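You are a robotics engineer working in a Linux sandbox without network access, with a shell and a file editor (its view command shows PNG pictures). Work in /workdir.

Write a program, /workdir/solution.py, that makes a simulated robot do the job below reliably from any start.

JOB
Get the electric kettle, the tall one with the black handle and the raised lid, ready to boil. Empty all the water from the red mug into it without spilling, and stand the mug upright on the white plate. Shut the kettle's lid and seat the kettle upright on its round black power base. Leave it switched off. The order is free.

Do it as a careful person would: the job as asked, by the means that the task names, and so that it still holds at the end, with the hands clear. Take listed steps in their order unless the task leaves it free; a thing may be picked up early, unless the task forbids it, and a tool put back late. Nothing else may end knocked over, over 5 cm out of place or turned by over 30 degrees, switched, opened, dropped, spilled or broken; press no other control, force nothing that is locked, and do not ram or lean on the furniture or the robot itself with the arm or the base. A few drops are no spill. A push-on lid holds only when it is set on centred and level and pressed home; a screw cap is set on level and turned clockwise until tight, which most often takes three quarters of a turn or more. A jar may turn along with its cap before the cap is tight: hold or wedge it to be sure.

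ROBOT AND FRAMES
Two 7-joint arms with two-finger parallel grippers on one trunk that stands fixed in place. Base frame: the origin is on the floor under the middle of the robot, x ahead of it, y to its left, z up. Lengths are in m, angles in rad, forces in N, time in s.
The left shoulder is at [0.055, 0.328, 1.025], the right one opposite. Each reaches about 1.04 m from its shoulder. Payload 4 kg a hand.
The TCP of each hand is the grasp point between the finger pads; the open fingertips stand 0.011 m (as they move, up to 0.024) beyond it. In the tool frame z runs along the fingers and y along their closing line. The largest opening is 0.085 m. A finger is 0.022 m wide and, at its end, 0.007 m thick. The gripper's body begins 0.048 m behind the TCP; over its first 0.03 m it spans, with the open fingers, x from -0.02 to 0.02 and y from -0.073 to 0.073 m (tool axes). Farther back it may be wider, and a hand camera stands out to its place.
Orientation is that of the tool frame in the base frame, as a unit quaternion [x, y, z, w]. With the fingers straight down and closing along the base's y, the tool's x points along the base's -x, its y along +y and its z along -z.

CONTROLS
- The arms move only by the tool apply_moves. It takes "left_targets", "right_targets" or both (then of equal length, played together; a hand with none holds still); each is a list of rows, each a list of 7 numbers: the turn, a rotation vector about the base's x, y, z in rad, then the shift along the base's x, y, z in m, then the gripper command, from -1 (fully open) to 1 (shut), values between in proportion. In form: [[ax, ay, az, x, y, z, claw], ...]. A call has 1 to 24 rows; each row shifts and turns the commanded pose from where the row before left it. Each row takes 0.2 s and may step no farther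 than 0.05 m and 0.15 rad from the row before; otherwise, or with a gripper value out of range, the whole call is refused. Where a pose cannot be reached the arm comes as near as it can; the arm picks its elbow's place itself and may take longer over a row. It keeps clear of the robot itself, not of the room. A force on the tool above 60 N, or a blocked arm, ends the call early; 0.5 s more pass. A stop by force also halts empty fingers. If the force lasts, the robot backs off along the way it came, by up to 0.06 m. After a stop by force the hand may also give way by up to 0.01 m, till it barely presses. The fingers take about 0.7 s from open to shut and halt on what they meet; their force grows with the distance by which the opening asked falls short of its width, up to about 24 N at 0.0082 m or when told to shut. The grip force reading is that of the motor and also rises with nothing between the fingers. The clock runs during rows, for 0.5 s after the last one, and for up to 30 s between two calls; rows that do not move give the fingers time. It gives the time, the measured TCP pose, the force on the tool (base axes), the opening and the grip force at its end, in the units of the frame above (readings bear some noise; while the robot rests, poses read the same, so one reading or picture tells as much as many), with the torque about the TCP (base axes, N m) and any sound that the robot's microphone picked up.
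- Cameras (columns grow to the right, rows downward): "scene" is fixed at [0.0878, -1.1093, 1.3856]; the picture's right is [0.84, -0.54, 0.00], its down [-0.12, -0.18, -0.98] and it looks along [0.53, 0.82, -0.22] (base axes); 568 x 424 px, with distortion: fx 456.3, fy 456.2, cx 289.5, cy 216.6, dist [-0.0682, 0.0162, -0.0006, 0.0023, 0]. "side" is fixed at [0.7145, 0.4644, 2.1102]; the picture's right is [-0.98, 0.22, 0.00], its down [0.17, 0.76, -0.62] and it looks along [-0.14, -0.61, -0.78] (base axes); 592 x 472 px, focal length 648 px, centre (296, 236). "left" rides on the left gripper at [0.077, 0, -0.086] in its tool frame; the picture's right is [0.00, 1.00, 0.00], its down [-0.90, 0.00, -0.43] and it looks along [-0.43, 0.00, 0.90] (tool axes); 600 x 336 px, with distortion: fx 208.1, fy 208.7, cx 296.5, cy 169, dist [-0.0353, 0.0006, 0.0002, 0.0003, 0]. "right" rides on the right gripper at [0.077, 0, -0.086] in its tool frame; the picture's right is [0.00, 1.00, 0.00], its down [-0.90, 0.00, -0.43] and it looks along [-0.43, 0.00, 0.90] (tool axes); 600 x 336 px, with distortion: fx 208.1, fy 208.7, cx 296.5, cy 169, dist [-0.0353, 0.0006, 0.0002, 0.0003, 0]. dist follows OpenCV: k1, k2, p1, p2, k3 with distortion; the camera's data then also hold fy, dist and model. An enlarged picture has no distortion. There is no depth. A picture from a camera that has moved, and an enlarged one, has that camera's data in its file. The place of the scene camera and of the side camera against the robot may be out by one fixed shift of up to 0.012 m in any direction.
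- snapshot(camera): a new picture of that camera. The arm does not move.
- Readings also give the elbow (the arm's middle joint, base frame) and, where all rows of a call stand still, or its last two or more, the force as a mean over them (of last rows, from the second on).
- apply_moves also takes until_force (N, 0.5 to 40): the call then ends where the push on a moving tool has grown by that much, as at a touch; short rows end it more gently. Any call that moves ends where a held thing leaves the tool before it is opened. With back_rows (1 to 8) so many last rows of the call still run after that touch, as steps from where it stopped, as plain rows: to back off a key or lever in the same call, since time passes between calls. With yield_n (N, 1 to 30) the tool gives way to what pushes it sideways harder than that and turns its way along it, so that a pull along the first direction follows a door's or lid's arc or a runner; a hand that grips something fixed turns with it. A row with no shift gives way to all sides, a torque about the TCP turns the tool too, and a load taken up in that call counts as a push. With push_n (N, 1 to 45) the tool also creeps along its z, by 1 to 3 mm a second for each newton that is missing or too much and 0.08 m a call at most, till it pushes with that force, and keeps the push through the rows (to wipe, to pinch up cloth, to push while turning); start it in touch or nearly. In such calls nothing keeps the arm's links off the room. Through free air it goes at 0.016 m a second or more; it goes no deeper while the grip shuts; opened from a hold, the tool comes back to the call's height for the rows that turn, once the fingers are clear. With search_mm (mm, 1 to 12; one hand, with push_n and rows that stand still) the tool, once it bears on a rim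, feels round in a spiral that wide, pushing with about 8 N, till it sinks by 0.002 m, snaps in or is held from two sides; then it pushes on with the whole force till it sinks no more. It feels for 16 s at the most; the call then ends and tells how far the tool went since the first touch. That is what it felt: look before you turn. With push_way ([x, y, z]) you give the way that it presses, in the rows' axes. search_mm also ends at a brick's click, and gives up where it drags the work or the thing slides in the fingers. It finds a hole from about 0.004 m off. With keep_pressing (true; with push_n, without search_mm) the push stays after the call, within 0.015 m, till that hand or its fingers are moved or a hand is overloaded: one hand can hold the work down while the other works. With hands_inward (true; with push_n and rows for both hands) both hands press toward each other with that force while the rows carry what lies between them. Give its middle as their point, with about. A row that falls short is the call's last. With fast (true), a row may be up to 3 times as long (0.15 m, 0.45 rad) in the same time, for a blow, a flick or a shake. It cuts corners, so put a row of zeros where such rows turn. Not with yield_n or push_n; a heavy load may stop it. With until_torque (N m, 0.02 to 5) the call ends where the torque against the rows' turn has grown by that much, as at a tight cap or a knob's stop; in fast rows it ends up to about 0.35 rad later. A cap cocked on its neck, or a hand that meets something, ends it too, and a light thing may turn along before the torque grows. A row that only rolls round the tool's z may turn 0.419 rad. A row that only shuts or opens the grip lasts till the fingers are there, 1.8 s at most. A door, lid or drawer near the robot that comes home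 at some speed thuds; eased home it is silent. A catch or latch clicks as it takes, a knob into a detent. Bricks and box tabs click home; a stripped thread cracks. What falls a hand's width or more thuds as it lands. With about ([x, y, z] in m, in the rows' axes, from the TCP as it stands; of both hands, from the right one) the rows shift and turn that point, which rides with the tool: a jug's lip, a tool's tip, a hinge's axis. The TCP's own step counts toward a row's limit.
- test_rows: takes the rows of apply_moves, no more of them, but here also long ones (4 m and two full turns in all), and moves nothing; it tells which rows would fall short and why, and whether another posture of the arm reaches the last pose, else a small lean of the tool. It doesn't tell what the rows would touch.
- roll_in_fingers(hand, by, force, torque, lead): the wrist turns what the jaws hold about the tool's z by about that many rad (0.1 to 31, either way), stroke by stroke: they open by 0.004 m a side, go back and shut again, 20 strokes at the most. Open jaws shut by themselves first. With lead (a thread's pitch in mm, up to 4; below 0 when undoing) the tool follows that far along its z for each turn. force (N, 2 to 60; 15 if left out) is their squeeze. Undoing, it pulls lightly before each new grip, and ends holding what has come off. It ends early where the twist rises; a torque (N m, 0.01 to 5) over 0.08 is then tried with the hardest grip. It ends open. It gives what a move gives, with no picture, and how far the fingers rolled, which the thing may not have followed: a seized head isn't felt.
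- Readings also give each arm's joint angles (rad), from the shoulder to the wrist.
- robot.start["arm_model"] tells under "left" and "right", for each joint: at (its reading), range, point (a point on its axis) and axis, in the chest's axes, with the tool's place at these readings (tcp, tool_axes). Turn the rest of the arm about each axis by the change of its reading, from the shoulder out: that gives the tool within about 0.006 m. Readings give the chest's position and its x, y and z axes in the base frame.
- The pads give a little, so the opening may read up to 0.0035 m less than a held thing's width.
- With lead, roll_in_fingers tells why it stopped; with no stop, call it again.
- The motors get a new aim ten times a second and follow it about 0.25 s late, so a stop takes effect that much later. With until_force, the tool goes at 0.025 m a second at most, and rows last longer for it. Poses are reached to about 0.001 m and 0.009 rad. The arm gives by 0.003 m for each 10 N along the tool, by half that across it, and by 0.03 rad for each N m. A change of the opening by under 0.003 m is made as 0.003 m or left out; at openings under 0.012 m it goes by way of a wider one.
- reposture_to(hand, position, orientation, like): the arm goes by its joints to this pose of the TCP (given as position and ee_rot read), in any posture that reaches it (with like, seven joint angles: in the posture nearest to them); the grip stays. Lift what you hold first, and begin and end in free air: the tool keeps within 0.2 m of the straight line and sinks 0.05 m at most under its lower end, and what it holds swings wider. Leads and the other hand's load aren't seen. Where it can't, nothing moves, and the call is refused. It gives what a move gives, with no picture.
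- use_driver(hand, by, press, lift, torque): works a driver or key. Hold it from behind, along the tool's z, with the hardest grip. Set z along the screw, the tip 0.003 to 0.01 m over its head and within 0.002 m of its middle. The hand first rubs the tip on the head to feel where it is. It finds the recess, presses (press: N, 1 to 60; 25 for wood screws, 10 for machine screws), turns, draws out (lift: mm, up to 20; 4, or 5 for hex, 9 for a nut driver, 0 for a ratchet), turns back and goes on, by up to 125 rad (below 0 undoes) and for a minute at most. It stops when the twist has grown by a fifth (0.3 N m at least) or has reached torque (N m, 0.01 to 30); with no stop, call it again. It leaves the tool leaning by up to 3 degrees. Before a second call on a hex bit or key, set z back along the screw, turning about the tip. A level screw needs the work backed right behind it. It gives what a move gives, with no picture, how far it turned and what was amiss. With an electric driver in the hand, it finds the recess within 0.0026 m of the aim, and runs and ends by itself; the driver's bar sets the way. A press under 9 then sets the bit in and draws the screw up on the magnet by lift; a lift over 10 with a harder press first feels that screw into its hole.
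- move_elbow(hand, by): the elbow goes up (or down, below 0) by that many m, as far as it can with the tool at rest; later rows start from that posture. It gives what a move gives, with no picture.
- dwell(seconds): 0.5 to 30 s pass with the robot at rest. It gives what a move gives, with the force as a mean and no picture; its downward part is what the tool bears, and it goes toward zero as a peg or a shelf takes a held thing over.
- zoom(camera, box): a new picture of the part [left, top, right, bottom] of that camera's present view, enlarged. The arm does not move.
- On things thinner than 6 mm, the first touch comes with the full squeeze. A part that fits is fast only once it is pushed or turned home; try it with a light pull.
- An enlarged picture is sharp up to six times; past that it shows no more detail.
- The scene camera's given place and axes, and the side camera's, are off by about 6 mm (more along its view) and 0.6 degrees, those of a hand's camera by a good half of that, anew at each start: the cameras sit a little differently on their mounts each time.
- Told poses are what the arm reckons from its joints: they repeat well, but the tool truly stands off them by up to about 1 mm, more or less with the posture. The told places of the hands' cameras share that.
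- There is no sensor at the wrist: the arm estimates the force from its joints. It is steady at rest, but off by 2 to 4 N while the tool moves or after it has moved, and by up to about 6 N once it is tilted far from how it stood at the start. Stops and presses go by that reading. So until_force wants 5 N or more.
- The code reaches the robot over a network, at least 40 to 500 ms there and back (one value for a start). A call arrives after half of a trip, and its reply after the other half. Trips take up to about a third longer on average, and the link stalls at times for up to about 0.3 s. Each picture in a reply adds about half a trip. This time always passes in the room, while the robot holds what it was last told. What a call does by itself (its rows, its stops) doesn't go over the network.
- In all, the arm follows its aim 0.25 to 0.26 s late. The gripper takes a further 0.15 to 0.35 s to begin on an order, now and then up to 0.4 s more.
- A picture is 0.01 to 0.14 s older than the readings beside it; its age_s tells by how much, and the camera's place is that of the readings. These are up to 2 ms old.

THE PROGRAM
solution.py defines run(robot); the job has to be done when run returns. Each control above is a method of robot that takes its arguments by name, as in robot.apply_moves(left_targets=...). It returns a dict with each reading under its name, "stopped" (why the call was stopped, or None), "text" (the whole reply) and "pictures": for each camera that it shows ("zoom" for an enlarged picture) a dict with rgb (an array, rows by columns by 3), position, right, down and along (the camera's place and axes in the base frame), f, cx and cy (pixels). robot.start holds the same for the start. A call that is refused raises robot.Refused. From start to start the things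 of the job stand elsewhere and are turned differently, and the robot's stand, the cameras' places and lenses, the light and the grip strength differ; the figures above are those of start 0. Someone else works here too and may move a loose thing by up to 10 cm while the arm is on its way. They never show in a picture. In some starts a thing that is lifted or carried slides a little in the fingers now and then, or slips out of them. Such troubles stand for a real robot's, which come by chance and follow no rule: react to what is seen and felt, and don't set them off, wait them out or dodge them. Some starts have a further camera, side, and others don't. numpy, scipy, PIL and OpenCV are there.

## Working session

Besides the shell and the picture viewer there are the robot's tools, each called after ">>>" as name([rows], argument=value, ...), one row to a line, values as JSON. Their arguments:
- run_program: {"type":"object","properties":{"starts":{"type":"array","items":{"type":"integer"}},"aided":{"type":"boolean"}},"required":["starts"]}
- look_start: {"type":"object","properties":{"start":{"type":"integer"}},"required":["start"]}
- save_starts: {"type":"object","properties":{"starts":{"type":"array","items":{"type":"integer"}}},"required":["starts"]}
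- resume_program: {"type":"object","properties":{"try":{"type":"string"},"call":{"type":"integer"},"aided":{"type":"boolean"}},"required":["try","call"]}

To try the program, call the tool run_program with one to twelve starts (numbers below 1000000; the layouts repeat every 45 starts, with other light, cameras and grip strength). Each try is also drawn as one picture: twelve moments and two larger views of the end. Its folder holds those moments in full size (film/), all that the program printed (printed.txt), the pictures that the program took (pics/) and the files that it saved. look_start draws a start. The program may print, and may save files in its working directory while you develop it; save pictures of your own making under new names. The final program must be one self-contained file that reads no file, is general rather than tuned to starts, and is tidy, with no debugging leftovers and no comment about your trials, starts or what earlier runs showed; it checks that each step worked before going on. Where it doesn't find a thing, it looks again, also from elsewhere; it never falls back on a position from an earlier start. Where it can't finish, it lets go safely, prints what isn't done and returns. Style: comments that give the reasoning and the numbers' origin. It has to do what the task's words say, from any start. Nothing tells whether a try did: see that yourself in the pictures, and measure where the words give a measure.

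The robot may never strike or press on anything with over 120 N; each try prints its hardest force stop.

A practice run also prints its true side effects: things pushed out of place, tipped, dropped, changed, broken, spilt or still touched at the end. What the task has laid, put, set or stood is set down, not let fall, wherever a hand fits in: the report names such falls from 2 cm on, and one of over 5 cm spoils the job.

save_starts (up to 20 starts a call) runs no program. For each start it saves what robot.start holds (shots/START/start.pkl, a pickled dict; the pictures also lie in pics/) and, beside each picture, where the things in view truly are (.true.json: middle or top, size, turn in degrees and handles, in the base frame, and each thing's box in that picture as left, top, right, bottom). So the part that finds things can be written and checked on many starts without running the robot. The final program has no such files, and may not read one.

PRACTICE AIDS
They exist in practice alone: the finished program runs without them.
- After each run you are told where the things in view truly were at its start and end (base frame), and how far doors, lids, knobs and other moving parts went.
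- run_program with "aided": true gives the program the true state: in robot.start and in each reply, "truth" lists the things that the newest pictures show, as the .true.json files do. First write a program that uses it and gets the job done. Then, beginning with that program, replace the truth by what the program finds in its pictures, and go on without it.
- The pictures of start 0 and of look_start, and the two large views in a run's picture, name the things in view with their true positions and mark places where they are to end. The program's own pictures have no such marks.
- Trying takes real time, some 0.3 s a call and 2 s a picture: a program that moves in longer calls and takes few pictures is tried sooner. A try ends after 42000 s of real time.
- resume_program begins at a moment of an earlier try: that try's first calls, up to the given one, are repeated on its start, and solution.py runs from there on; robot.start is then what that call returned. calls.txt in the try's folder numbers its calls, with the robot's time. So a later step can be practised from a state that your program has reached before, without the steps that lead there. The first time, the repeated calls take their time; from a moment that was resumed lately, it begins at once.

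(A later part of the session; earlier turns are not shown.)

```bash
cd /workdir && cat src/a_geometry.py src/b_things.py src/c_arm.py
```

```text
"""Empty the red mug into the kettle, stand it on the plate, shut the lid and seat the kettle.

The things are found with the hand cameras, by fitting their measured shapes to the pictures.
The right hand does the work; the left one watches, and helps where it reaches better.
Every move is picked from many candidates with a model of the arm and of what stands around.
Lengths are in m and angles in rad. A pose is a 4 x 4 matrix in the base frame.
"""
from collections import namedtuple
from itertools import product

import cv2
import numpy as np
from scipy.spatial import ConvexHull
from scipy.spatial.distance import cdist
from scipy.spatial.transform import Rotation

DEG = np.pi / 180
UP = np.array([0.0, 0.0, 1.0])
COUNTER = 0.92  # height of the worktop


class Failed(Exception):
    """A step cannot be finished; the message says why."""


# ---------------------------------------------------------------- geometry

def norm(v):
    return np.sqrt(np.einsum("...i,...i", v, v))


def unit(v):
    v = np.asarray(v, float)
    return v / (norm(v)[..., None] + 1e-12)


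def wrap(angle):
    return (angle + np.pi) % (2 * np.pi) - np.pi


def heading(azimuth):
    return np.stack([np.cos(azimuth), np.sin(azimuth), np.zeros_like(azimuth)], -1)


def bearing(v):
    return np.arctan2(v[..., 1], v[..., 0])


def pose(place=(0, 0, 0), turn=(0, 0, 0)):
    """Poses from places and rotation vectors."""
    place, turn = np.broadcast_arrays(np.asarray(place, float), np.asarray(turn, float))
    out = np.zeros(place.shape[:-1] + (4, 4))
    matrices = Rotation.from_rotvec(turn.reshape(-1, 3).copy()).as_matrix()
    out[..., :3, :3] = matrices.reshape(place.shape + (3,))
    out[..., :3, 3] = place
    out[..., 3, 3] = 1
    return out


def standing(place, yaw=0.0):
    return pose(place, np.multiply.outer(yaw, UP))


def aimed(place, azimuth, pitch):
    """The tool pointing along an azimuth and pitched down, with its camera on top."""
    level = pose(turn=np.pi * unit([1, 0, 1]))
    return standing(place, azimuth) @ pose(turn=np.multiply.outer(pitch, [0, 1, 0])) @ level


def origin(frame):
    return frame[..., :3, 3]


def yaw_of(frame):
    return bearing(frame[..., :3, 0])


def tilt_of(frame):
    return np.arccos(np.clip(frame[..., 2, 2], -1, 1))


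def inverse(frame):
    return np.linalg.inv(frame)


def apply(frame, points):
    """Points (n x 3) of a frame, or of each of many frames, in the base frame."""
    return points @ np.swapaxes(frame[..., :3, :3], -1, -2) + frame[..., None, :3, 3]


def shifted(frame, by):
    return pose(by) @ frame


def backed(tool, by):
    return tool @ pose([0, 0, -by])


def turned(frame, about, turn):
    about = np.asarray(about, float)
    return pose(about, turn) @ pose(-about) @ frame


def turn_between(first, last):
    change = last[..., :3, :3] @ np.swapaxes(first[..., :3, :3], -1, -2)
    return Rotation.from_matrix(change.reshape(-1, 3, 3)).as_rotvec().reshape(change.shape[:-1])


def alike(first, last, shift, turn):
    return norm(origin(last) - origin(first)) < shift and norm(turn_between(first, last)) < turn


def line(first, last, steps):
    """Poses on the straight way from first (left out) to last, along a new last list axis."""
    first, last = np.broadcast_arrays(first, last)
    part = np.linspace(0, 1, steps + 1)[1:, None]
    out = pose(turn=turn_between(first, last)[..., None, :] * part) @ first[..., None, :, :]
    out[..., :3, 3] = origin(first)[..., None, :] + (origin(last) - origin(first))[..., None, :] * part
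    return out


def route(keys, steps):
    """Straight legs through key poses, the first one included."""
    keys = np.broadcast_arrays(*keys)
    legs = [line(a, b, n) for a, b, n in zip(keys, keys[1:], steps)]
    return np.concatenate([keys[0][..., None, :, :]] + legs, -3)


def choices(*values):
    """All combinations of the values, as one flat array for each."""
    return [grid.ravel() for grid in np.meshgrid(*values, indexing="ij")]


def circle(radius, height, count):
    return radius * heading(np.arange(count) * 2 * np.pi / count) + height * UP


def resampled(corners, step):
    """Points at even steps along a polyline."""
    run = np.r_[0, np.cumsum(norm(np.diff(corners, axis=0)))]
    at = np.linspace(0, run[-1], int(run[-1] / step) + 2)
    return np.column_stack([np.interp(at, run, column) for column in corners.T])


def spheres(centres, radius):
    centres = np.asarray(centres, float).reshape(-1, 3)
    return np.column_stack([centres, np.full(len(centres), radius)])


def placed_spheres(rows, frame):
    return np.column_stack([apply(frame, rows[:, :3]), rows[:, 3]])


def to_polyline(points, corners):
    nearest = np.inf
    for a, b in zip(corners, corners[1:]):
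        along = np.clip((points - a) @ (b - a) / ((b - a) @ (b - a)), 0, 1)
        nearest = np.minimum(nearest, norm(points - a - along[..., None] * (b - a)))
    return nearest


def to_cylinder(points, radius, low, high):
    """Signed distance to a solid cylinder round the z axis."""
    out = np.hypot(points[..., 0], points[..., 1]) - radius
    over = np.maximum(low - points[..., 2], points[..., 2] - high)
    return np.hypot(np.maximum(out, 0), np.maximum(over, 0)) + np.minimum(np.maximum(out, over), 0)


# ---------------------------------------------------------------- edges
# An edge is a row of numbers: a point, the edge's direction there, a direction that leads out across
# it, its cue, and whether it shows only as part of the thing's outline.

# What the colour does on the way out across an edge, as weights of red, green and blue.
RED, WHITE, DARK, ANY = range(4)
CUES = np.array([[-0.8, 0.4, 0.4], [0, -0.5, -0.5], [1.3, 0.3, -0.6], [0, 0, 0]])
SPACING = 0.005


def edges(points, along, outward, cue, outline):
    return np.column_stack([points, along, outward, np.full((len(points), 2), [cue, outline])])


def ring(radius, height, cue, outline=False):
    outward = circle(1, 0, int(2 * np.pi * radius / SPACING))
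    return edges(radius * outward + height * UP, np.cross(UP, outward), outward, cue, outline)


def flanks(wall, eye, cue):
    """The two lines along which a round wall (rows of height and radius) turns away from the eye."""
    z, radius = resampled(wall, SPACING).T
    slope = np.gradient(radius, z)
    half = np.arccos(np.clip((radius + slope * (eye[2] - z)) / norm(eye[:2]), -1, 1))
    seen = (half > 0.3) & (half < np.pi - 0.3)
    z, radius, slope, half = (np.tile(column[seen], 2)[:, None] for column in (z, radius, slope, half))
    outward = heading(bearing(eye) + half[:, 0] * np.repeat([1, -1], seen.sum()))
    return edges(radius * outward + z * UP, UP + slope * outward, outward, cue, True)


def tube(corners, thick, wide, eye, cue, outline):
    """The two sides of a handle in the x-z plane, whose oval section has these half axes."""
    middle = resampled(corners, SPACING)
    along = unit(np.gradient(middle, axis=0))
    across = unit(np.cross(along, eye - middle))
    scale = np.array([thick, wide, thick])
    offset = scale * unit(scale * across)
    return np.vstack([edges(middle + side * offset, along, side * across, cue, outline) for side in (1, -1)])


def placed(rows, frame):
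    turn = frame[:3, :3].T
    return np.column_stack([apply(frame, rows[:, :3]), rows[:, 3:6] @ turn, rows[:, 6:9] @ turn, rows[:, 9:]])


# ---------------------------------------------------------------- the things
# Sizes are measured on enlarged pictures. Each thing's frame lies in the middle of its foot,
# with z up and x toward its handle. REACH is the radius of a ball round its middle that holds all
# of it; AROUND is how much free worktop is counted on beside it. MARK tells how it is found from
# above: the height of its round top, the radius and cue of each ring there, and its colour.

class Thing:
    HANDLE = None
    pose = None
    lifted = False  # whether it has been in the air, and so may have come down on anything

    @property
    def place(self):
        return origin(self.pose)

    @property
    def middle(self):
        return self.place + self.pose[:3, 2] * self.HEIGHT / 2

    def distance(self, points):
        """Signed distance of points in the base frame to the thing."""
        return self.solid((points - self.place) @ self.pose[:3, :3])

    def overlaps(self, other):
        return norm((self.place - other.place)[:2]) < self.RADIUS + other.RADIUS - 0.005


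# A handle's bar is gripped at a place, with the TCP a little short of it. The hand comes at a skew to
# either side of the handle's direction, at one of the pitches (the first is best), and is rolled so
# that the inner finger is the upper one (all in degrees). The fingers go in opened to gap and shut to width.
Grip = namedtuple("Grip", "place short skew pitches roll gap width")


class Vessel(Thing):
    """A thing that is carried by its handle.

    FOOT is the radius that it stands on. It weighs WEIGHT (N) when it is set down, and is lifted by RISE
    at a time, which lets it tip by no more than 10 degrees. As it is lifted it sags by about SAG.
    If the hand tips up by TIP meanwhile, it stays upright and swings back toward the hand by as much.
    """

    def settled(self, holds):
        """Its poses in the tool frame once it hangs."""
        turn = np.outer(np.sign(holds[:, 2, 1]), [-self.TIP, 0, self.TIP]) - [0, self.SAG, 0]
        return holds @ turned(np.eye(4), self.GRIP.place, turn)

    def bottom(self, frame):
        return origin(frame)[..., 2] - self.FOOT * np.sin(tilt_of(frame))

    def at_height(self, frame, bottom):
        return shifted(frame, (bottom - self.bottom(frame))[..., None] * UP)

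    def landing(self, hanging, rest):
        """How it is to meet its resting place: square to it but for the sag of its nose, which lands first."""
        frame = standing([0, 0, 0], yaw_of(rest) - yaw_of(hanging)) @ hanging
        dip = np.minimum((inverse(rest) @ frame)[..., 0, 2], 0)
        return rest @ turned(np.eye(4), [-self.FOOT, 0, 0], np.multiply.outer(dip, [0, 1, 0]))


class Mug(Vessel):
    name = "mug"
    RADIUS, HEIGHT, REACH, AROUND, FOOT = 0.039, 0.095, 0.09, 0.09, 0.037
    HANDLE = np.array([[0.041, 0, 0.073], [0.0463, 0, 0.081], [0.053, 0, 0.083], [0.0624, 0, 0.0786],
                       [0.070, 0, 0.068], [0.072, 0, 0.0575], [0.0696, 0, 0.0475], [0.0633, 0, 0.036],
                       [0.056, 0, 0.0265], [0.047, 0, 0.0204], [0.0395, 0, 0.014]])
    GRIP = Grip([0.0695, 0, 0.056], 0.007, 100, [25, 18, 35], 0, 0.024, 0.013)
    MARK = 0.0966, [(0.0385, WHITE)], RED
    WEIGHT, RISE, SAG, TIP = 2, 0.015, 11 * DEG, 0

    def carried(self, frame):
        """It is kept level, however it sags in the fingers."""
        return standing(origin(frame), yaw_of(frame))

    def solid(self, points):
        return np.minimum(to_cylinder(points, self.RADIUS, 0, self.HEIGHT), to_polyline(points, self.HANDLE) - 0.0045)

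    def edges(self, eye):
        wall = np.array([[0.007, 0.0381], [0.09, 0.0399]])
        return np.vstack([ring(0.0382, 0.0966, WHITE), ring(0.0381, 0.006, RED, True), flanks(wall, eye, RED),
                          tube(self.HANDLE, 0.0046, 0.0072, eye, RED, True)])

    def hull(self):
        wall = [circle(self.RADIUS - 0.004, z, 14) for z in np.linspace(0.004, self.HEIGHT - 0.004, 5)]
        return np.vstack([spheres(wall, 0.005), spheres(resampled(self.HANDLE, 0.015), 0.007)])


class Kettle(Vessel):
    name = "kettle"
    RADIUS, HEIGHT, REACH, AROUND, FOOT = 0.0675, 0.215, 0.23, 0.12, 0.064
    WALL = np.array([[0.014, 0.067], [0.05, 0.0675], [0.10, 0.0657], [0.165, 0.0603], [0.215, 0.055]])  # z, radius
    HANDLE = np.array([[0.060, 0, 0.207], [0.092, 0, 0.2045], [0.105, 0, 0.197], [0.1124, 0, 0.182],
                       [0.115, 0, 0.073], [0.108, 0, 0.059], [0.096, 0, 0.051], [0.070, 0, 0.0454]])
    # Rolled fingers meet the round bar one above the other, like a fork, and so bear the kettle's
    # leverage. They are kept flat and high in the loop, where it could not slide far down or off them.
    GRIP = Grip([0.113, 0, 0.157], -0.002, 94, [8, 14, 22], 25, 0.055, 0.038)
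    GRIP_TO_TURN = Grip([0.1135, 0, 0.15], 0.003, 94, [40, 30, 50, 20], 0, 0.046, 0.026)
    MARK = 0.215, [(0.0525, DARK), (0.058, WHITE)], DARK
    # It hangs on the round bar like a gate on a post. Swinging back, it soon meets the fingers' links, but
    # nothing would stop it on the far side; so the hand tips up, by half of what takes it to those links.
    WEIGHT, RISE, SAG, TIP = 17, 0.03, 4 * DEG, 7 * DEG
    SWITCH = np.array([[0.070, 0, 0.022], [0.108, 0, 0.023]])
    SPOUT = np.array([[-0.052, 0, 0.195], [-0.062, 0, 0.211]])
    HINGE = np.array([0.0595, 0, 0.219])
    KNOB = np.array([-0.016, 0, 0.026])  # its top, from the middle of the lid
    RAISED = 82 * DEG
    lid = RAISED

    def carried(self, frame):
        """It is kept upright but for the sag of its nose: levelling that would only pry the fingers apart."""
        across = frame[..., :3, 1]
        return turned(frame, origin(frame), np.arcsin(across[..., 2:]) * unit(np.cross(UP, across)))

    def lid_frame(self):
        """The middle of the lid in the kettle's frame; z is the lid's outer side."""
        return pose(self.HINGE, [0, self.lid, 0]) @ pose([-0.057, 0, 0])

    def solid(self, points):
        on_lid = apply(inverse(self.lid_frame()), points)
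        dome = 0.009 * np.maximum(1 - (norm(on_lid[..., :2]) / 0.057) ** 2, 0)
        return np.minimum.reduce([
            to_cylinder(points, np.interp(points[..., 2], *self.WALL.T), 0, self.HEIGHT),
            to_polyline(points, self.HANDLE) - 0.013,
            to_polyline(points, self.SWITCH) - 0.011,
            to_polyline(points, self.SPOUT) - 0.007,
            np.maximum(to_cylinder(on_lid, 0.057, -0.002, dome), -0.047 - on_lid[..., 0]),  # cut off at the spout
            to_cylinder(on_lid - self.KNOB, 0.012, -0.02, 0)])

    def edges(self, eye):
        lid = ring(0.057, 0, ANY)
        return np.vstack([
            ring(0.0538, self.HEIGHT, DARK), ring(0.0565, self.HEIGHT, WHITE),  # the bright rim
            ring(0.0567, 0.201, ANY), ring(0.0607, 0.165, ANY),  # the chrome band
            ring(0.0668, 0.014, ANY), flanks(self.WALL, eye, ANY), tube(self.HANDLE, 0.0098, 0.0164, eye, ANY, False),
            placed(lid[lid[:, 0] > -0.043], self.lid_frame())])

    def hull(self):
        wall = [circle(radius - 0.011, z, 12) for z, radius in self.WALL]
        rest = np.vstack([resampled(self.HANDLE, 0.03), self.SWITCH, self.SPOUT])
        return np.vstack([spheres(wall, 0.013), spheres(rest, 0.013)])


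class Plate(Thing):
    name = "plate"
    RADIUS, HEIGHT, REACH, AROUND = 0.1, 0.0208, 0.1, 0.03
    FLOOR = 0.0065
    MARK = 0.0208, [(0.0997, WHITE)], WHITE
    spot = np.zeros(3)  # where the mug is to stand, from the middle

    def solid(self, points):
        return to_cylinder(points, self.RADIUS, 0, self.HEIGHT)

    def edges(self, eye):
        return ring(0.0997, self.HEIGHT, WHITE)

    def seat(self):
        return standing(self.place + self.spot + self.FLOOR * UP)


class Base(Thing):
    name = "power base"
    RADIUS, HEIGHT, REACH, AROUND = 0.078, 0.023, 0.08, 0.02
    FLOOR = 0.016
    MARK = 0.02, [(0.0774, DARK)], DARK

    def solid(self, points):
        return to_cylinder(points, self.RADIUS, 0, self.HEIGHT)

    def edges(self, eye):
        return np.vstack([ring(0.0774, 0.0226, DARK, True), ring(0.078, 0.002, DARK, True), ring(0.067, 0.0158, ANY)])

    def seat(self):
        """A base that lies aslant on its cord is pressed about half flat by the kettle."""
        top = self.pose @ pose(self.FLOOR * UP, [0, 0, -yaw_of(self.pose)])
        return line(standing(origin(top)), top, 2)[0]


class Spot(Thing):
    """A free place on the worktop."""
    name = "worktop"

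    def __init__(self, place):
        self.pose = standing(place)

    def seat(self):
        return self.pose


class Outline(Thing):
    """Edges that are looked for on their own, and that hide nothing."""

    def solid(self, points):
        return np.ones(points.shape[:-1])


class RaisedLid(Outline):
    """The part of the raised lid's rim that stands well clear of the kettle."""

    def __init__(self, kettle):
        self.pose = kettle.pose @ kettle.lid_frame()

    def edges(self, eye):
        rim = ring(0.057, 0, ANY)
        return rim[(rim[:, 0] > -0.043) & (rim[:, 0] < 0.03)]


class Fingers(Outline):
    """The light strips on top of a hand's open pads. They show where its camera truly sits."""
    TOP, INNER, OUTER, ROOT = 0.011, 0.0442, 0.0494, -0.0261

    def __init__(self, arm):
        self.pose = arm.pose

    def edges(self, eye):
        parts = []
        for side in (-1, 1):
            for across, outward in ((self.INNER, -side), (self.OUTER, side)):
                points = [self.TOP, side * across, 0] + np.outer(np.linspace(self.ROOT + 0.004, -0.003, 24), UP)
                parts.append(edges(points, [UP] * 24, [[0, outward, 0]] * 24, WHITE, False))
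            points = np.linspace([self.TOP, side * 0.046, self.ROOT], [self.TOP, side * 0.048, self.ROOT], 12)
            parts.append(edges(points, [[0, 1, 0]] * 12, [-UP] * 12, WHITE, False))
        return np.vstack(parts)


# ---------------------------------------------------------------- the arms

OPEN = 0.085
UPPER_ARM, FOREARM, WRIST = 0.421, 0.314, 0.31  # from the shoulder to the elbow, the wrist's centre and the TCP
LINK = 0.055  # the radius that covers the arm's links
ARM_WEIGHTS = 19.5, 19.2, 10.1  # the arm's own weight (N), lumped at the elbow, the wrist and the TCP
SHOULDER_TORQUE, WRIST_TORQUE = 34.5, 7.9  # reckoned with these weights, the motors give way past this (N m)


def fingertip(gap):
    """How far the fingertips stand beyond the TCP; they swing forward as they close."""
    return np.interp(gap, [0, 0.025, 0.047, 0.07, OPEN], [0.0245, 0.024, 0.021, 0.016, 0.011])


def hand_hull(gap):
    """Spheres (x, y, z, radius) in the tool frame that cover the hand, measured on side views."""
    tip, half = fingertip(gap), gap / 2
    x, y, z = choices([-0.005, 0.005], [-1, 1], [0.006, 0.018, 0.030])
    parts = [spheres(np.column_stack([x, y * (half + 0.0065), tip - z]), 0.0065)]
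    x, y = choices([-0.006, 0.006], [-1, 1])
    knuckle, root = np.array([half + 0.015, tip - 0.051]), np.array([0.046 + 0.12 * gap, -0.072])
    for across, back in (knuckle, (knuckle + root) / 2, root):
        parts.append(spheres(np.column_stack([x, y * across, np.full(4, back)]), 0.013))
    x, y = choices([-0.012, 0, 0.012], [-0.014, 0, 0.014])
    return np.vstack(parts + [
        spheres(np.column_stack([x, y, np.full(9, -0.058)]), 0.010),  # palm
        spheres([[0, 0, -0.085]], 0.030),
        spheres([[0, 0, z] for z in (-0.115, -0.15, -0.19, -0.23, -0.27)], 0.042),
        spheres([[0, 0, -WRIST]], LINK),
        spheres([[0.079, 0, -0.095], [-0.043, 0, -0.088], [-0.043, 0, -0.108]], 0.021),  # camera, its weight
        spheres([[0.053, y, -0.152] for y in (-0.03, 0, 0.03)], 0.021)])  # the wrist's own camera housing


class Chain:
    """One arm's kinematics, for many postures at once."""

    def __init__(self, start, side):
        model = start["arm_model"][side]
        chest = pose(start["chest position"])
        chest[:3, :3] = np.transpose(start["chest axes"])
        tool = pose(model["tcp"], Rotation.from_matrix(np.transpose(model["tool_axes"])).as_rotvec())
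        self.tool = chest @ tool
        self.rest = np.array(model["at"])
        self.low, self.high = np.transpose(model["range"])
        self.points = apply(chest, np.array(model["point"]))
        self.axes = unit(np.array(model["axis"]) @ chest[:3, :3].T)
        self.cross = np.cross(np.eye(3), self.axes[:, None])
        self.shoulder = self.points[1]
        tool, _, axes = self.forward(np.zeros((1, 7)))
        self.upright, self.senses = tool[0, :3, :3], axes[0].sum(1).round()

    def forward(self, angles):
        """The tool's poses, and the joints' places and axes, for n x 7 angles."""
        count, change = len(angles), angles - self.rest
        turn, shift = np.tile(np.eye(3), (count, 1, 1)), np.zeros((count, 3))
        points, axes = np.empty((count, 7, 3)), np.empty((count, 7, 3))
        for i, cross in enumerate(self.cross):
            points[:, i], axes[:, i] = turn @ self.points[i] + shift, turn @ self.axes[i]
            angle = change[:, i, None, None]
            turn = turn @ (np.eye(3) + np.sin(angle) * cross + (1 - np.cos(angle)) * (cross @ cross))
            shift = points[:, i] - turn @ self.points[i]
        moved = np.tile(np.eye(4), (count, 1, 1))
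        moved[:, :3, :3], moved[:, :3, 3] = turn, shift
        return moved @ self.tool, points, axes

    def solve(self, angles, goal, rounds):
        """Damped least squares. Like the robot, it spends the spare joint on turning the joints least."""
        for left in range(rounds, -1, -1):
            tool, points, axes = self.forward(angles)
            twist = np.cross(tool[:, :3, :3], goal[..., :3, :3], axis=-2).sum(-1) / 2
            error = np.hstack([origin(goal) - origin(tool), WRIST * twist])
            if not left:
                flipped = np.einsum("...ij,...ij", tool[:, :3, :3], goal[..., :3, :3]) < 1
                return angles, norm(error) + flipped
            jacobian = np.concatenate([np.cross(axes, origin(tool)[:, None] - points), WRIST * axes], 2)
            weights = np.linalg.solve(np.swapaxes(jacobian, 1, 2) @ jacobian + 1e-4 * np.eye(6), error[..., None])
            step = (jacobian @ weights)[..., 0]
            step *= np.minimum(1, 0.4 / (np.abs(step).max(1, keepdims=True) + 1e-9))
            angles = np.clip(angles + step, self.low, self.high)

    def postures(self, goals, swing, bend):
        """Postures for n poses, with the elbow swung left from its highest place and the wrist bent to a side (+-1).

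        Shoulder and wrist are nearly ball joints, each a turn about z, y and z; a few steps do the rest.
        """
        def ball(turn, sign):
            return (np.arctan2(sign * turn[:, 1, 2], sign * turn[:, 0, 2]),
                    sign * np.arccos(np.clip(turn[:, 2, 2], -1, 1)),
                    np.arctan2(sign * turn[:, 2, 1], -sign * turn[:, 2, 0]))

        wrist = origin(backed(goals, WRIST)) - self.shoulder
        span, out, aside = norm(wrist), unit(wrist), unit(np.cross(UP, wrist))
        lean = np.cos(swing)[:, None] * np.cross(out, aside) + np.sin(swing)[:, None] * aside
        along = np.clip((UPPER_ARM ** 2 + span ** 2 - FOREARM ** 2) / (2 * UPPER_ARM * span), -1, 1)[:, None]
        upper, hinge = along * out + np.sqrt(1 - along ** 2) * lean, np.cross(lean, out)
        elbow = np.arccos(np.clip((span ** 2 - UPPER_ARM ** 2 - FOREARM ** 2) / (2 * UPPER_ARM * FOREARM), -1, 1))
        at_shoulder = np.stack([np.cross(hinge, upper), hinge, upper], -1)
        at_elbow = at_shoulder @ pose(turn=np.outer(elbow, [0, 1, 0]))[:, :3, :3]
        at_wrist = np.swapaxes(at_elbow, 1, 2) @ goals[:, :3, :3] @ self.upright.T
        leans_back = np.abs(wrap(bearing(upper) - bearing(out))) > 120 * DEG
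        angles = np.column_stack([*ball(at_shoulder, 1 - 2 * leans_back), elbow, *ball(at_wrist, bend)])
        return self.solve(np.clip(angles * self.senses, self.low, self.high), goals, 4)[0]

    def easiest(self, goal):
        """The least twisted posture for one pose with the elbow up."""
        return min(self.postures(np.array([goal, goal]), np.zeros(2), np.array([1, -1])), key=norm)

    def follow(self, angles, paths):
        """Postures along n paths, and each path's least distance to a joint's end (-1: not followed)."""
        postures, slack = np.zeros(paths.shape[:2] + (7,)), np.full(len(paths), np.inf)
        alive = np.arange(len(paths))
        for i in range(paths.shape[1]):
            before = angles
            angles, error = self.solve(angles, paths[alive, i], 4)
            # Near a singular posture the joints race; such a path is as bad as one out of reach.
            kept = (error < 0.004) & (np.abs(angles - before).max(1, initial=0) < 0.9)
            # The elbow's last 0.35 rad before it is straight add under 0.012 m of reach.
            ends = np.minimum(np.minimum(angles - self.low, self.high - angles).min(1, initial=9), angles[:, 3] - 0.35)
            postures[alive, i], slack[alive] = angles, np.where(kept, np.minimum(slack[alive], ends), -1)
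            angles, alive = angles[kept], alive[kept]
            if not len(alive):
                break
        return postures, slack

    def strain(self, angles, weight, centre):
        """The share of its strength that the most burdened joint needs for the arm and a load at this centre."""
        tool, joints, axes = self.forward(angles.reshape(-1, 7))
        loads = list(zip((*ARM_WEIGHTS, weight), (joints[:, 3], joints[:, 5], origin(tool), centre.reshape(-1, 3))))
        shares, in_hand = [], loads[2:]
        for i, limit, borne in ((1, SHOULDER_TORQUE, loads), (4, WRIST_TORQUE, in_hand), (5, WRIST_TORQUE, in_hand)):
            moment = np.cross(sum(force * (place - joints[:, i]) for force, place in borne), UP)
            shares.append(np.abs((moment * axes[:, i]).sum(-1)) / limit)
        return np.max(shares, 0).reshape(angles.shape[:-1])

    def links(self, angles):
        """Centres of spheres along the upper arm's outer half and the forearm."""
        joints = self.forward(angles.reshape(-1, 7))[1]
        part = np.linspace(0, 1, 5)[:, None]
        pieces = [joints[:, None, a] + part * (joints[:, None, b] - joints[:, None, a]) for a, b in ((2, 3), (3, 5))]
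        return np.concatenate(pieces, 1).reshape(angles.shape[:-1] + (10, 3))


class Arm:
    """One arm: its last readings and its elementary moves."""

    def __init__(self, robot, side):
        self.robot, self.side = robot, side
        self.chain = Chain(robot.start, side)
        self.claw = -1.0
        self.load = self.hold = None  # the thing held, and its pose in the tool frame
        self.heard = ""
        self.read(robot.start)

    def read(self, reply):
        def reading(name):
            return np.array(reply[f"{self.side}_{name}"], float)

        self.pose = pose(reading("position"), Rotation.from_quat(reading("ee_rot")).as_rotvec())
        self.angles, self.force = reading("joint angles"), reading("ft_force")
        self.gap = float(reading("finger_gap"))
        self.heard += " ".join(row for row in reply["text"].splitlines() if row.startswith("heard"))
        if self.load:
            self.load.pose = self.pose @ self.hold
        return reply

    def hull(self):
        return np.vstack([placed_spheres(hand_hull(self.gap), self.pose), spheres(self.chain.links(self.angles), LINK)])

    def rows(self, path, step, turn):
        """Rows of even speed from the present pose through the poses of a path."""
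        keys = np.concatenate([self.pose[None], np.reshape(path, (-1, 4, 4))])
        turns = turn_between(keys[:-1], keys[1:])
        spans = np.maximum(norm(np.diff(origin(keys), axis=0)) / step, norm(turns) / turn) + 1e-6
        run = np.r_[0, np.cumsum(spans)]
        # The speed rises and falls over two rows, so that water and loads stay calm.
        speed = np.ones(int(np.ceil(run[-1])) + 2)
        speed[[0, -1]] = 0.35
        at = np.cumsum(speed) * run[-1] / speed.sum()
        leg = np.clip(np.searchsorted(run, at) - 1, 0, len(spans) - 1)
        part = ((at - run[leg]) / spans[leg])[:, None]
        poses = pose(turn=turns[leg] * part) @ keys[leg]
        poses[:, :3, 3] = origin(keys[leg]) + part * (origin(keys[leg + 1]) - origin(keys[leg]))
        return self.steps(poses)

    def steps(self, poses):
        poses = np.concatenate([self.pose[None], poses])
        moves = np.hstack([turn_between(poses[:-1], poses[1:]), np.diff(origin(poses), axis=0)])
        return [[*map(float, move), self.claw] for move in moves]

    def play(self, rows, **options):
        """Runs rows; returns why the arm stopped early, or None."""
        for part in np.array_split(np.arange(len(rows)), -(-len(rows) // 24)):
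            targets = {f"{self.side}_targets": [rows[i] for i in part]}
            reply = self.read(self.robot.apply_moves(**targets, **options))
            if reply["stopped"]:
                return reply["stopped"]
        return None

    def move(self, path, step=0.03, turn=0.1, **options):
        return self.play(self.rows(path, step, turn), **options)

    def at(self, goal):
        return alike(self.pose, goal, 0.008, 0.06)

    def set_gap(self, gap):
        self.claw = float(np.clip(1 - 2 * gap / OPEN, -1, 1))
        self.play([[0.0] * 6 + [self.claw]])

    def rest(self, seconds):
        self.read(self.robot.dwell(seconds=seconds))

    def can_follow(self, path):
        """The robot's own verdict on a path from here, since it picks its elbow itself."""
        picked = path[np.unique(np.linspace(0, len(path) - 1, 24).round().astype(int))]
        reply = self.robot.test_rows(**{f"{self.side}_targets": self.steps(picked)})
        return "would fall short" not in reply["text"]

    def reposture(self, angles, goal=None):
        goal = self.chain.forward(angles[None])[0][0] if goal is None else goal
        try:
            self.read(self.robot.reposture_to(
                hand=self.side, position=origin(goal).tolist(), like=angles.tolist(),
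                orientation=Rotation.from_matrix(goal[:3, :3]).as_quat().tolist()))
        except self.robot.Refused:
            return False
        return self.at(goal)
```

```bash
cd /workdir && cat src/d_plan.py
```

```text
# ---------------------------------------------------------------- planning

# A stretch of each of n candidate moves: the tool's poses (n x m), the opening, the thing held with its
# n poses in the tool frame, the things that may come nearer than usual and how near, the weight borne.
Leg = namedtuple("Leg", "path gap load near weight", defaults=(None, {}, 0))
Plan = namedtuple("Plan", "cost arm paths angles gap")
# Ways to hold a thing: its n poses in the tool frame with their costs, and the openings before and on it.
Grasps = namedtuple("Grasps", "thing holds costs gap width")

ROOM, EASE = 0.012, 0.04  # the least clearance allowed, and the one past which more is worth nothing
TOUCH = -1.0  # the clearance allowed to a thing that is meant to be touched
BACK = 0.08  # from this far back the hand goes in for a grasp
HIGH = 1.33  # the raised lid ends at 1.24, and a change of posture may sink the tool by 0.05
POUR = 112 * DEG  # the mug runs dry at about 100 degrees

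# Places high over the front of the worktop from which a hand sees it: TCP, azimuth, pitch.
# The first one is where the hand waits and watches while the other one works.
LOOKOUTS = {side: [aimed(place, azimuth * DEG, pitch * DEG) for place, azimuth, pitch in rows] for side, rows in {
    "right": [([0.45, -0.58, 1.36], 30, 30), ([0.45, -0.33, 1.35], 0, 50), ([0.50, -0.06, 1.35], 10, 50),
              ([0.58, -0.30, 1.35], -30, 45), ([0.45, -0.62, 1.35], -5, 45)],
    "left": [([0.52, 0.36, 1.36], -62, 20), ([0.40, 0.24, 1.38], -40, 35), ([0.60, 0.30, 1.33], -75, 18)]}.items()}


def pitch_of(tool):
    return np.arcsin(np.clip(-tool[..., 2, 2], -1, 1))


def raised(arm, tool):
    """The tool taken up above all things; made less steep, and drawn in, as the arm needs to get there."""
    outward = heading(bearing(origin(tool) - arm.chain.shoulder))
    steep = np.maximum(pitch_of(tool) - 55 * DEG, 0)
    tool = turned(tool, origin(tool), steep[..., None] * np.cross(outward, UP))
    lift = np.maximum(HIGH - origin(tool)[..., 2], 0)[..., None] * UP
    wrist = origin(backed(tool, WRIST)) + lift - arm.chain.shoulder
    span = np.sqrt(np.maximum(0.66 ** 2 - wrist[..., 2] ** 2, 0.3 ** 2))
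    excess = np.maximum(norm(wrist[..., :2]) - span, 0)
    return shifted(tool, lift - excess[..., None] * heading(bearing(wrist)))


def approach(arm, grasps):
    """Down from above, then in along the fingers."""
    grasp = grasps.thing.pose @ inverse(grasps.holds)
    ready = backed(grasp, BACK)
    return [Leg(route([raised(arm, ready), ready], [4]), grasps.gap),
            Leg(line(ready, grasp, 8), grasps.gap, None, {grasps.thing: -0.001})]


def retreat(arm, grasp, gap, thing):
    ready = backed(grasp, BACK)
    return [Leg(route([grasp, ready, raised(arm, ready)], [4, 4])[:, 1:], gap, None, {thing: TOUCH})]


def spread(legs, index):
    """Legs repeated so that each candidate can go on in several ways."""
    return [leg._replace(path=leg.path[index], load=leg.load and (leg.load[0], leg.load[1][index])) for leg in legs]


class Planner:
    """Makes candidates for each step and ranks those that the arm can follow without touching."""

    def __init__(self, arms, things):
        self.arms, self.things = arms, things
        self.mug, self.kettle, self.plate, self.base = things
        self.whim = 0.0  # how far chance may upset the ranking, so that a plan that has failed is not made again
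        self.wary = False  # whether the grip has proved weak, so that the best pitch for a grasp counts for more
        self.random = np.random.default_rng(0)
        self.waiting = {}  # for each arm, the spheres that cover the other one at its first lookout
        for arm, other in zip(arms, arms[::-1]):
            tool = LOOKOUTS[other.side][0]
            hull = np.vstack([placed_spheres(hand_hull(OPEN), tool),
                              spheres(other.chain.links(other.chain.easiest(tool)), LINK)])
            self.waiting[arm] = np.vstack([hull[hull[:, 3] > 0.02], spheres(origin(backed(tool, 0.035)), 0.07)])

    def stray(self, centres, radii):
        """How deep spheres dip into unknown space.

        Only the room between the robot and the things is known to be free. Beyond it stand walls
        and appliances, taken to be up to 0.35 m tall.
        """
        edge = [thing.place + circle(thing.RADIUS + thing.AROUND, 0, 16) for thing in self.things]
        outline = ConvexHull(np.vstack(edge + [[[0, 0.7, 0], [0, -0.7, 0]]])[:, :2]).equations
        outside = (centres[..., :2] @ outline[:, :2].T + outline[:, 2]).max(-1)
        return np.maximum(np.minimum(outside, COUNTER + 0.35 - centres[..., 2]) + radii, 0)

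    def snug(self, hull):
        """Clearances for a move out of a tight spot: what is near the spheres already may stay as near."""
        rooms = {thing: (thing.distance(hull[:, :3]) - hull[:, 3]).min() - 0.003 for thing in self.things}
        return {thing: room for thing, room in rooms.items() if room < ROOM}

    def judge(self, arm, centres, radii, near):
        """The cost of spheres along each of n paths: infinite if they come too near to anything."""
        spare = np.full(centres.shape[:-1], np.inf)
        radii, tight = np.broadcast_to(radii, spare.shape), np.zeros(spare.shape, bool)
        for thing in self.things:
            if near.get(thing) != TOUCH:
                close = norm(centres - thing.middle) < thing.REACH + EASE + radii
                room = thing.distance(centres[close]) - radii[close]
                tight[close] |= room < near.get(thing, ROOM)
                if thing not in near:
                    spare[close] = np.minimum(spare[close], room)
        big, other = radii > 0.03, self.waiting[arm]
        tight[big] |= (cdist(centres[big], other[:, :3]) - other[:, 3]).min(1) - radii[big] < 0.04
        cost = 25 * np.maximum(EASE - spare.min((1, 2)), 0) + 25 * self.stray(centres, radii).max((1, 2))
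        return np.where(tight.any((1, 2)), np.inf, cost)

    def weigh(self, arm, legs, cost):
        """Adds to the costs what the hand and its load meet along the legs."""
        cost = cost.copy()
        for leg in legs:
            wrist = origin(backed(leg.path, WRIST))
            span = norm(wrist - arm.chain.shoulder)
            # The arm folds to 0.24 m and stretches to 0.735 m; the trunk stands behind x = 0.1.
            cost[((span < 0.24) | (span > 0.725) | (wrist[..., 0] < 0.12)).any(1)] = np.inf
        worst = np.zeros(len(cost))
        for leg in legs:
            hand, near = hand_hull(leg.gap), {**leg.near, **({leg.load[0]: TOUCH} if leg.load else {})}
            alive = np.flatnonzero(np.isfinite(cost + worst))
            for part in np.array_split(alive, len(alive) // 200 + 1) if len(alive) else []:
                centres = apply(leg.path[part], hand[:, :3])
                added = self.judge(arm, centres, hand[:, 3], near)
                added[(centres[..., 2] - hand[:, 3]).min((1, 2)) < COUNTER + 0.002] = np.inf
                if leg.load:
                    hull, frames = leg.load[0].hull(), leg.path[part] @ leg.load[1][part, None]
                    added = np.maximum(added, self.judge(arm, apply(frames, hull[:, :3]), hull[:, 3], near))
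                worst[part] = np.maximum(worst[part], added)
        return cost + worst

    def openings(self, arm, tools, swings):
        """Postures in which to begin at n poses: for each, the pose's number, its angles and its cost.

        A straight move from the present posture is the cheapest; others take a move by the joints.
        """
        postures, slack = arm.chain.follow(np.tile(arm.angles, (len(tools), 1)), line(arm.pose, tools, 12))
        direct = np.flatnonzero(slack > 0.1)
        index, swing, bend = choices(np.arange(len(tools)), np.array(swings) * DEG, [1, -1])
        return (np.r_[direct, index], np.vstack([postures[direct, -1], arm.chain.postures(tools[index], swing, bend)]),
                np.r_[0 * direct, 0.3 + 0.2 * np.abs(swing)])

    def burden(self, arm, legs, postures):
        """The cost of the arm's postures along the legs: what its links meet, and what its joints must do."""
        links = arm.chain.links(postures)
        cost = self.judge(arm, links, LINK, {leg.load[0]: TOUCH for leg in legs if leg.load})
        # An elbow that hangs out to the side sweeps over what stands beside the robot.
        cost += np.interp(links[..., 4, 2].min(1), [1.05, 1.13, 1.3], [30, 1, 0])
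        # Where the wrist is nearly straight its joints race, and the robot may take another way than this one.
        cost += 3 * np.maximum(np.abs(np.diff(postures, axis=1)).max((1, 2)) - 0.55, 0)
        strain = np.zeros(len(cost))
        for leg, angles in zip(legs, np.split(postures, np.cumsum([leg.path.shape[1] for leg in legs]), 1)):
            if leg.weight:
                centres = origin(leg.path @ leg.load[1][:, None])
                strain = np.maximum(strain, arm.chain.strain(angles, leg.weight, centres).max(1))
        return cost + np.interp(strain, [0.9, 0.97, 1, 1.08], [0, 0.7, 2.5, 20], right=np.inf)

    def rank(self, arm, legs, cost, from_here=False):
        """The best plans among candidates, best first; from_here keeps the arm's present posture."""
        cost = self.weigh(arm, legs, cost + self.whim * self.random.random(len(cost)))
        order = np.argsort(cost)[:np.isfinite(cost).sum()]
        # With the elbow swung aside, the joints' bearings take part of a heavy load off their motors.
        swings = [0, 30, -30, 55, -55] if any(leg.weight > 10 for leg in legs) else [0, 30, -30]
        found, size = [], 200 if from_here else 40
        for picked in [order[first:first + size] for first in range(0, len(order), size)][:8]:
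            if len(found) >= 6 and cost[picked[0]] > found[0].cost - 0.3:
                break
            paths = np.concatenate([leg.path[picked] for leg in legs], 1)
            if from_here:
                index, added = np.arange(len(picked)), np.zeros(len(picked))
                seeds = np.tile(arm.angles, (len(picked), 1))
            else:
                index, seeds, added = self.openings(arm, paths[:, 0], swings)
            postures, slack = arm.chain.follow(seeds, paths[index])
            good = slack > (0 if from_here else 0.1)
            if good.any():
                picked, postures = picked[index[good]], postures[good]
                totals = cost[picked] + added[good] + 3 * np.maximum(0.5 - slack[good], 0)
                totals += self.burden(arm, spread(legs, picked), postures)
                found += [Plan(total, arm, [leg.path[i] for leg in legs], angles[0], legs[0].gap)
                          for total, i, angles in zip(totals, picked, postures) if np.isfinite(total)]
                found.sort(key=lambda plan: plan.cost)
        return found

    def fetch(self, arm, grasps, uses, lifting):
        """Plans that take a thing and go on with one of the moves that uses(arm, tool, hold) offers."""
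        legs = approach(arm, grasps)
        keep = np.flatnonzero(np.isfinite(self.weigh(arm, legs, grasps.costs)))
        if not len(keep):
            return []
        holds = grasps.thing.settled(grasps.holds) if lifting else grasps.holds
        index, more, added = uses(arm, legs[-1].path[keep, -1], holds[keep])
        return self.rank(arm, spread(legs, keep[index]) + more, grasps.costs[keep[index]] + added)

    def go_on(self, arm, uses):
        """The same for a thing that is held already."""
        _, (first, *legs), cost = uses(arm, arm.pose[None], arm.hold[None])
        snug = self.snug(placed_spheres(hand_hull(arm.gap), arm.pose))
        near = {**first.near, **{thing: min(room, first.near.get(thing, ROOM)) for thing, room in snug.items()}}
        return self.rank(arm, [first._replace(near=near), *legs], cost, from_here=True)

    def exits(self, arm):
        """Ways for an empty hand out from between the things and up.

        A finger in a handle's loop leaves it most freely on a flat way; so flat ways come first.
        """
        slope, length = choices(np.array([0, 0.5, 1]) * pitch_of(arm.pose), [0, 0.05, BACK, 0.11, 0.15, 0.2])
        way = np.sin(slope)[:, None] * UP - np.cos(slope)[:, None] * heading(bearing(arm.pose[:3, 2]))
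        clear = shifted(arm.pose, length[:, None] * way)
        near = self.snug(placed_spheres(hand_hull(arm.gap), arm.pose))
        legs = [Leg(line(arm.pose, clear, 8), arm.gap, None, near), Leg(line(clear, raised(arm, clear), 8), arm.gap)]
        cost = np.abs(slope - 0.5 * pitch_of(arm.pose)) + 5 * np.abs(length - BACK)
        return self.rank(arm, legs, cost, from_here=True)

    # Both vessels are taken by the upright part of the handle, from the side, with one finger
    # through the loop. The jaws then close in the plane in which the weight tries to tip them and
    # hold by their shape, and the hand stays far from the water. It comes in a little from the
    # outside, which keeps its knuckle off the wall.

    def by_handle(self, thing, grip):
        side, pitch = choices([-1, 1], np.array(grip.pitches) * DEG)
        roll = standing([0, 0, 0], side * grip.roll * DEG)
        tool = backed(aimed(grip.place, side * grip.skew * DEG, pitch), grip.short) @ roll
        costs = (8 if self.wary else 2) * np.abs(pitch - grip.pitches[0] * DEG)
        return Grasps(thing, inverse(tool), costs, grip.gap, grip.width)

    def by_body(self):
        """Across the mug's top from any side but those where a finger would meet the handle."""
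        azimuth, pitch = choices(np.r_[-50:51:10, 130:231:10] * DEG, np.array([40, 55, 70, 89]) * DEG)
        tool = backed(aimed([0, 0, Mug.HEIGHT - 0.02], azimuth, pitch), 0.002)
        costs = np.abs(np.sin(azimuth)) + 0.5 * np.abs(pitch - 55 * DEG)
        return Grasps(self.mug, inverse(tool), costs, OPEN, 2 * Mug.RADIUS)

    def swivels(self, grasps, yaw):
        """Turning a thing where it stands, as near to a yaw as one grasp allows; None if it is there."""
        thing = grasps.thing
        wanted = wrap(yaw - yaw_of(thing.pose))
        turns = wanted + np.arange(-360, 361, 10) * DEG
        turns = turns[(np.abs(wrap(turns - wanted)) < abs(wanted) - 15 * DEG) & (np.abs(turns) < 200 * DEG)]
        costs = 3 * np.abs(wrap(turns - wanted)) + 0.2 * np.abs(turns)
        near = self.snug(placed_spheres(thing.hull(), thing.pose))

        def uses(arm, tool, hold):
            index, pick = choices(np.arange(len(tool)), np.arange(len(turns)))
            turning = standing([0, 0, 0], np.outer(turns[pick], np.linspace(0, 1, 11)[1:]))
            path = thing.pose @ turning @ inverse(hold[index])[:, None]
            legs = [Leg(path, grasps.width, (thing, hold[index]), near)]
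            return index, legs + retreat(arm, path[:, -1], grasps.gap, thing), costs[pick]
        return uses if len(turns) else None

    # A carry has three legs, after each of which there is a look, and a fourth that does the work.

    def pours(self, arm, tool, hold):
        """The mug goes up, to the kettle, and through the tilt, over the lip opposite its handle."""
        step = 15 if len(tool) > 1 else 5  # with a single hold there is time for a finer choice
        index, yaw, side, extra, detour = choices(
            np.arange(len(tool)), np.arange(-180, 180, step) * DEG, np.array([0, -20, 20, -40, 40]) * DEG,
            [0, 0.015, 0.035], [0.05, 0.13])
        tool, hold = tool[index], hold[index]
        mug = tool @ hold
        way = -heading(yaw + side)
        tilts = np.linspace(0, POUR, 9)
        # At first the water clings to the mug's wall and runs back along it, so the lip begins beyond
        # the middle of the mouth; later the water flies on, and the lip draws back. It stays as low
        # as the mug's wall allows over the kettle's rim.
        ahead = np.interp(tilts, [60 * DEG, 90 * DEG], [0.01, -0.012])
        wall = np.minimum(Mug.HEIGHT * np.cos(tilts), (ahead + 0.057) / np.tan(tilts + 1e-6))
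        height = 0.014 + np.maximum(wall, 0.006)
        mouth = apply(self.kettle.pose, Kettle.HEIGHT * UP[None]) + extra[:, None] * UP
        lip = mouth[:, None] + ahead[:, None] * way[:, None] + height[:, None] * UP
        from_lip = standing(-Mug.RADIUS * way - Mug.HEIGHT * UP, yaw)
        tilting = pose(lip, np.cross(UP, way)[:, None] * tilts[:, None]) @ from_lip[:, None]
        beside = shifted(tilting[:, 0], -detour[:, None] * way)
        level = self.mug.carried(mug)
        lifted = self.mug.at_height(level, origin(beside)[:, 2])
        grip, load, width = inverse(hold)[:, None], (self.mug, hold), Mug.GRIP.width
        near = {self.kettle: 0.005, **self.snug(placed_spheres(self.mug.hull(), self.mug.pose))}
        last_look = np.concatenate([line(beside, tilting[:, 0], 2), tilting[:, 1:3]], 1)
        legs = [Leg(route([mug, level, lifted], [1, 4]) @ grip, width, load, near),
                Leg(line(lifted, beside, 7) @ grip, width, load),
                Leg(last_look @ grip, width, load, {self.kettle: 0.009}),
                Leg(tilting[:, 3:] @ grip, width, load, {self.kettle: 0.009})]
        return index, legs, 40 * extra + 0.2 * np.abs(wrap(yaw - yaw_of(mug))) + 1.2 * np.abs(side) + detour

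    def deliveries(self, thing, dish):
        """A vessel goes onto its dish, low over the worktop where there is room, and the hand away.

        The last look may be taken a little short of a far dish. If the shoulder then yields at full reach,
        the dish takes the last few newtons off it.
        """
        def uses(arm, tool, hold):
            reach = (dish.place - arm.chain.shoulder) * [1, 1, 0]
            heights = [0.04, 0.135, 0.34] if thing is self.mug else [0.04, 0.135]  # over a dish, the mug, the lid
            index, yaw, bow, height, short = choices(
                np.arange(len(tool)), np.arange(-180, 180, 10) * DEG, [0, 0.06, 0.12, -0.1], heights,
                [0, 0.03] if norm(reach) > 0.8 else [0])
            tool, hold = tool[index], hold[index]
            now = tool @ hold
            hanging = thing.carried(now)
            landed = thing.landing(hanging, dish.seat() @ standing([0, 0, 0], yaw))
            hover = shifted(landed, 0.03 * UP - short[:, None] * unit(reach))
            level = np.maximum.reduce([COUNTER + height, thing.bottom(now), thing.bottom(hover)])
            lifted, over = thing.at_height(hanging, level), thing.at_height(hover, level)
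            aside = np.cross(UP, unit(origin(over) - origin(lifted)))
            middle = shifted(line(lifted, over, 2)[:, 0], bow[:, None] * aside)
            grip, load, width, weight = inverse(hold)[:, None], (thing, hold), thing.GRIP.width, thing.WEIGHT
            near = {**self.snug(placed_spheres(thing.hull(), thing.pose)), dish: TOUCH}
            legs = [Leg(route([now, hanging, lifted], [1, 2]) @ grip, width, load, near, weight),
                    Leg(line(lifted, middle, 6) @ grip, width, load, near, weight),
                    Leg(route([middle, over, hover], [6, 3])[:, 1:] @ grip, width, load, {dish: TOUCH}, weight),
                    Leg(line(hover, landed, 1) @ grip, width, load, {self.plate: TOUCH, self.base: TOUCH})]
            cost = 2 * np.abs(bow) + 20 * (height - 0.04) + 0.15 * np.abs(wrap(yaw - yaw_of(now)))
            if thing is self.mug:  # a handle that points at a near power base would stand in the kettle's way
                to_base = self.base.place - dish.place
                cost += np.interp(norm(to_base), [0.16, 0.22], [5, 0.3]) * np.maximum(np.cos(yaw - bearing(to_base)), 0)
            else:  # a handle at 130 degrees to the line of reach keeps the arm's own weight farthest in
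                awry = np.abs(np.abs(wrap(yaw - bearing(reach))) - 130 * DEG)
                cost += max(norm(reach) - 0.72, 0) * (12 * awry + 100 * (0.03 - short))
            return index, legs + retreat(arm, landed @ grip[:, 0], thing.GRIP.gap, thing), cost
        return uses

    def shoves(self, arm):
        """Shut fingers push the base off the plate. They pass just over the rim, so the push ends as the base drops."""
        plate, base = self.plate, self.base
        way = unit((base.place - plate.place) * [1, 1, 0])
        skew, pitch = choices(np.arange(-45, 46, 15) * DEG, np.array([45, 55, 65]) * DEG)
        rim = plate.place + (Plate.RADIUS + 0.009) * way + (Plate.HEIGHT + 0.01) * UP
        past = backed(aimed(rim, bearing(way) + skew, pitch), fingertip(0))
        ready, near = shifted(past, -0.065 * way), {plate: 0.002, base: TOUCH}
        legs = [Leg(route([raised(arm, ready), ready], [4]), 0, None, {plate: 0.002}),
                Leg(line(ready, past, 4), 0, None, near), *retreat(arm, past, 0, base)]
        return self.rank(arm, legs, np.abs(skew) + np.abs(pitch - 55 * DEG))

    # The lid falls shut once it is pushed a little way, and latches when its knob is pressed.

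    def nudges(self, arm):
        kettle = self.kettle
        azimuth, pitch = choices(np.arange(-120, 121, 15) * DEG, np.array([25, 40, 55]) * DEG)
        way = -kettle.pose[:3, 0]
        edge = apply(kettle.pose @ kettle.lid_frame(), np.array([[-0.02, 0, 0]]))[0]
        touch = backed(aimed(edge, azimuth, pitch), fingertip(0) - 0.005)
        ready, past = shifted(touch, -0.065 * way), shifted(touch, 0.03 * way)
        legs = [Leg(route([raised(arm, ready), ready], [4]), 0), Leg(line(ready, past, 4), 0, None, {kettle: TOUCH}),
                Leg(line(past, raised(arm, past), 2), 0, None, {kettle: TOUCH})]
        return self.rank(arm, legs, 0.5 * (1 - np.cos(azimuth - bearing(way))) + np.abs(pitch - 40 * DEG))

    def presses(self, arm):
        kettle = self.kettle
        azimuth, pitch = choices(np.arange(-120, 121, 15) * DEG, np.array([35, 45, 55, 65]) * DEG)
        knob = apply(kettle.pose @ kettle.lid_frame(), Kettle.KNOB[None])[0]
        touch = backed(aimed(knob + 0.007 * UP, azimuth, pitch), fingertip(0) - 0.003)
        ready = shifted(touch, 0.035 * UP)
        legs = [Leg(route([raised(arm, ready), ready], [2]), 0), Leg(line(ready, touch, 2), 0, None, {kettle: TOUCH}),
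                Leg(line(touch, raised(arm, ready), 2), 0, None, {kettle: TOUCH})]
        return self.rank(arm, legs, np.abs(pitch - 60 * DEG))
```

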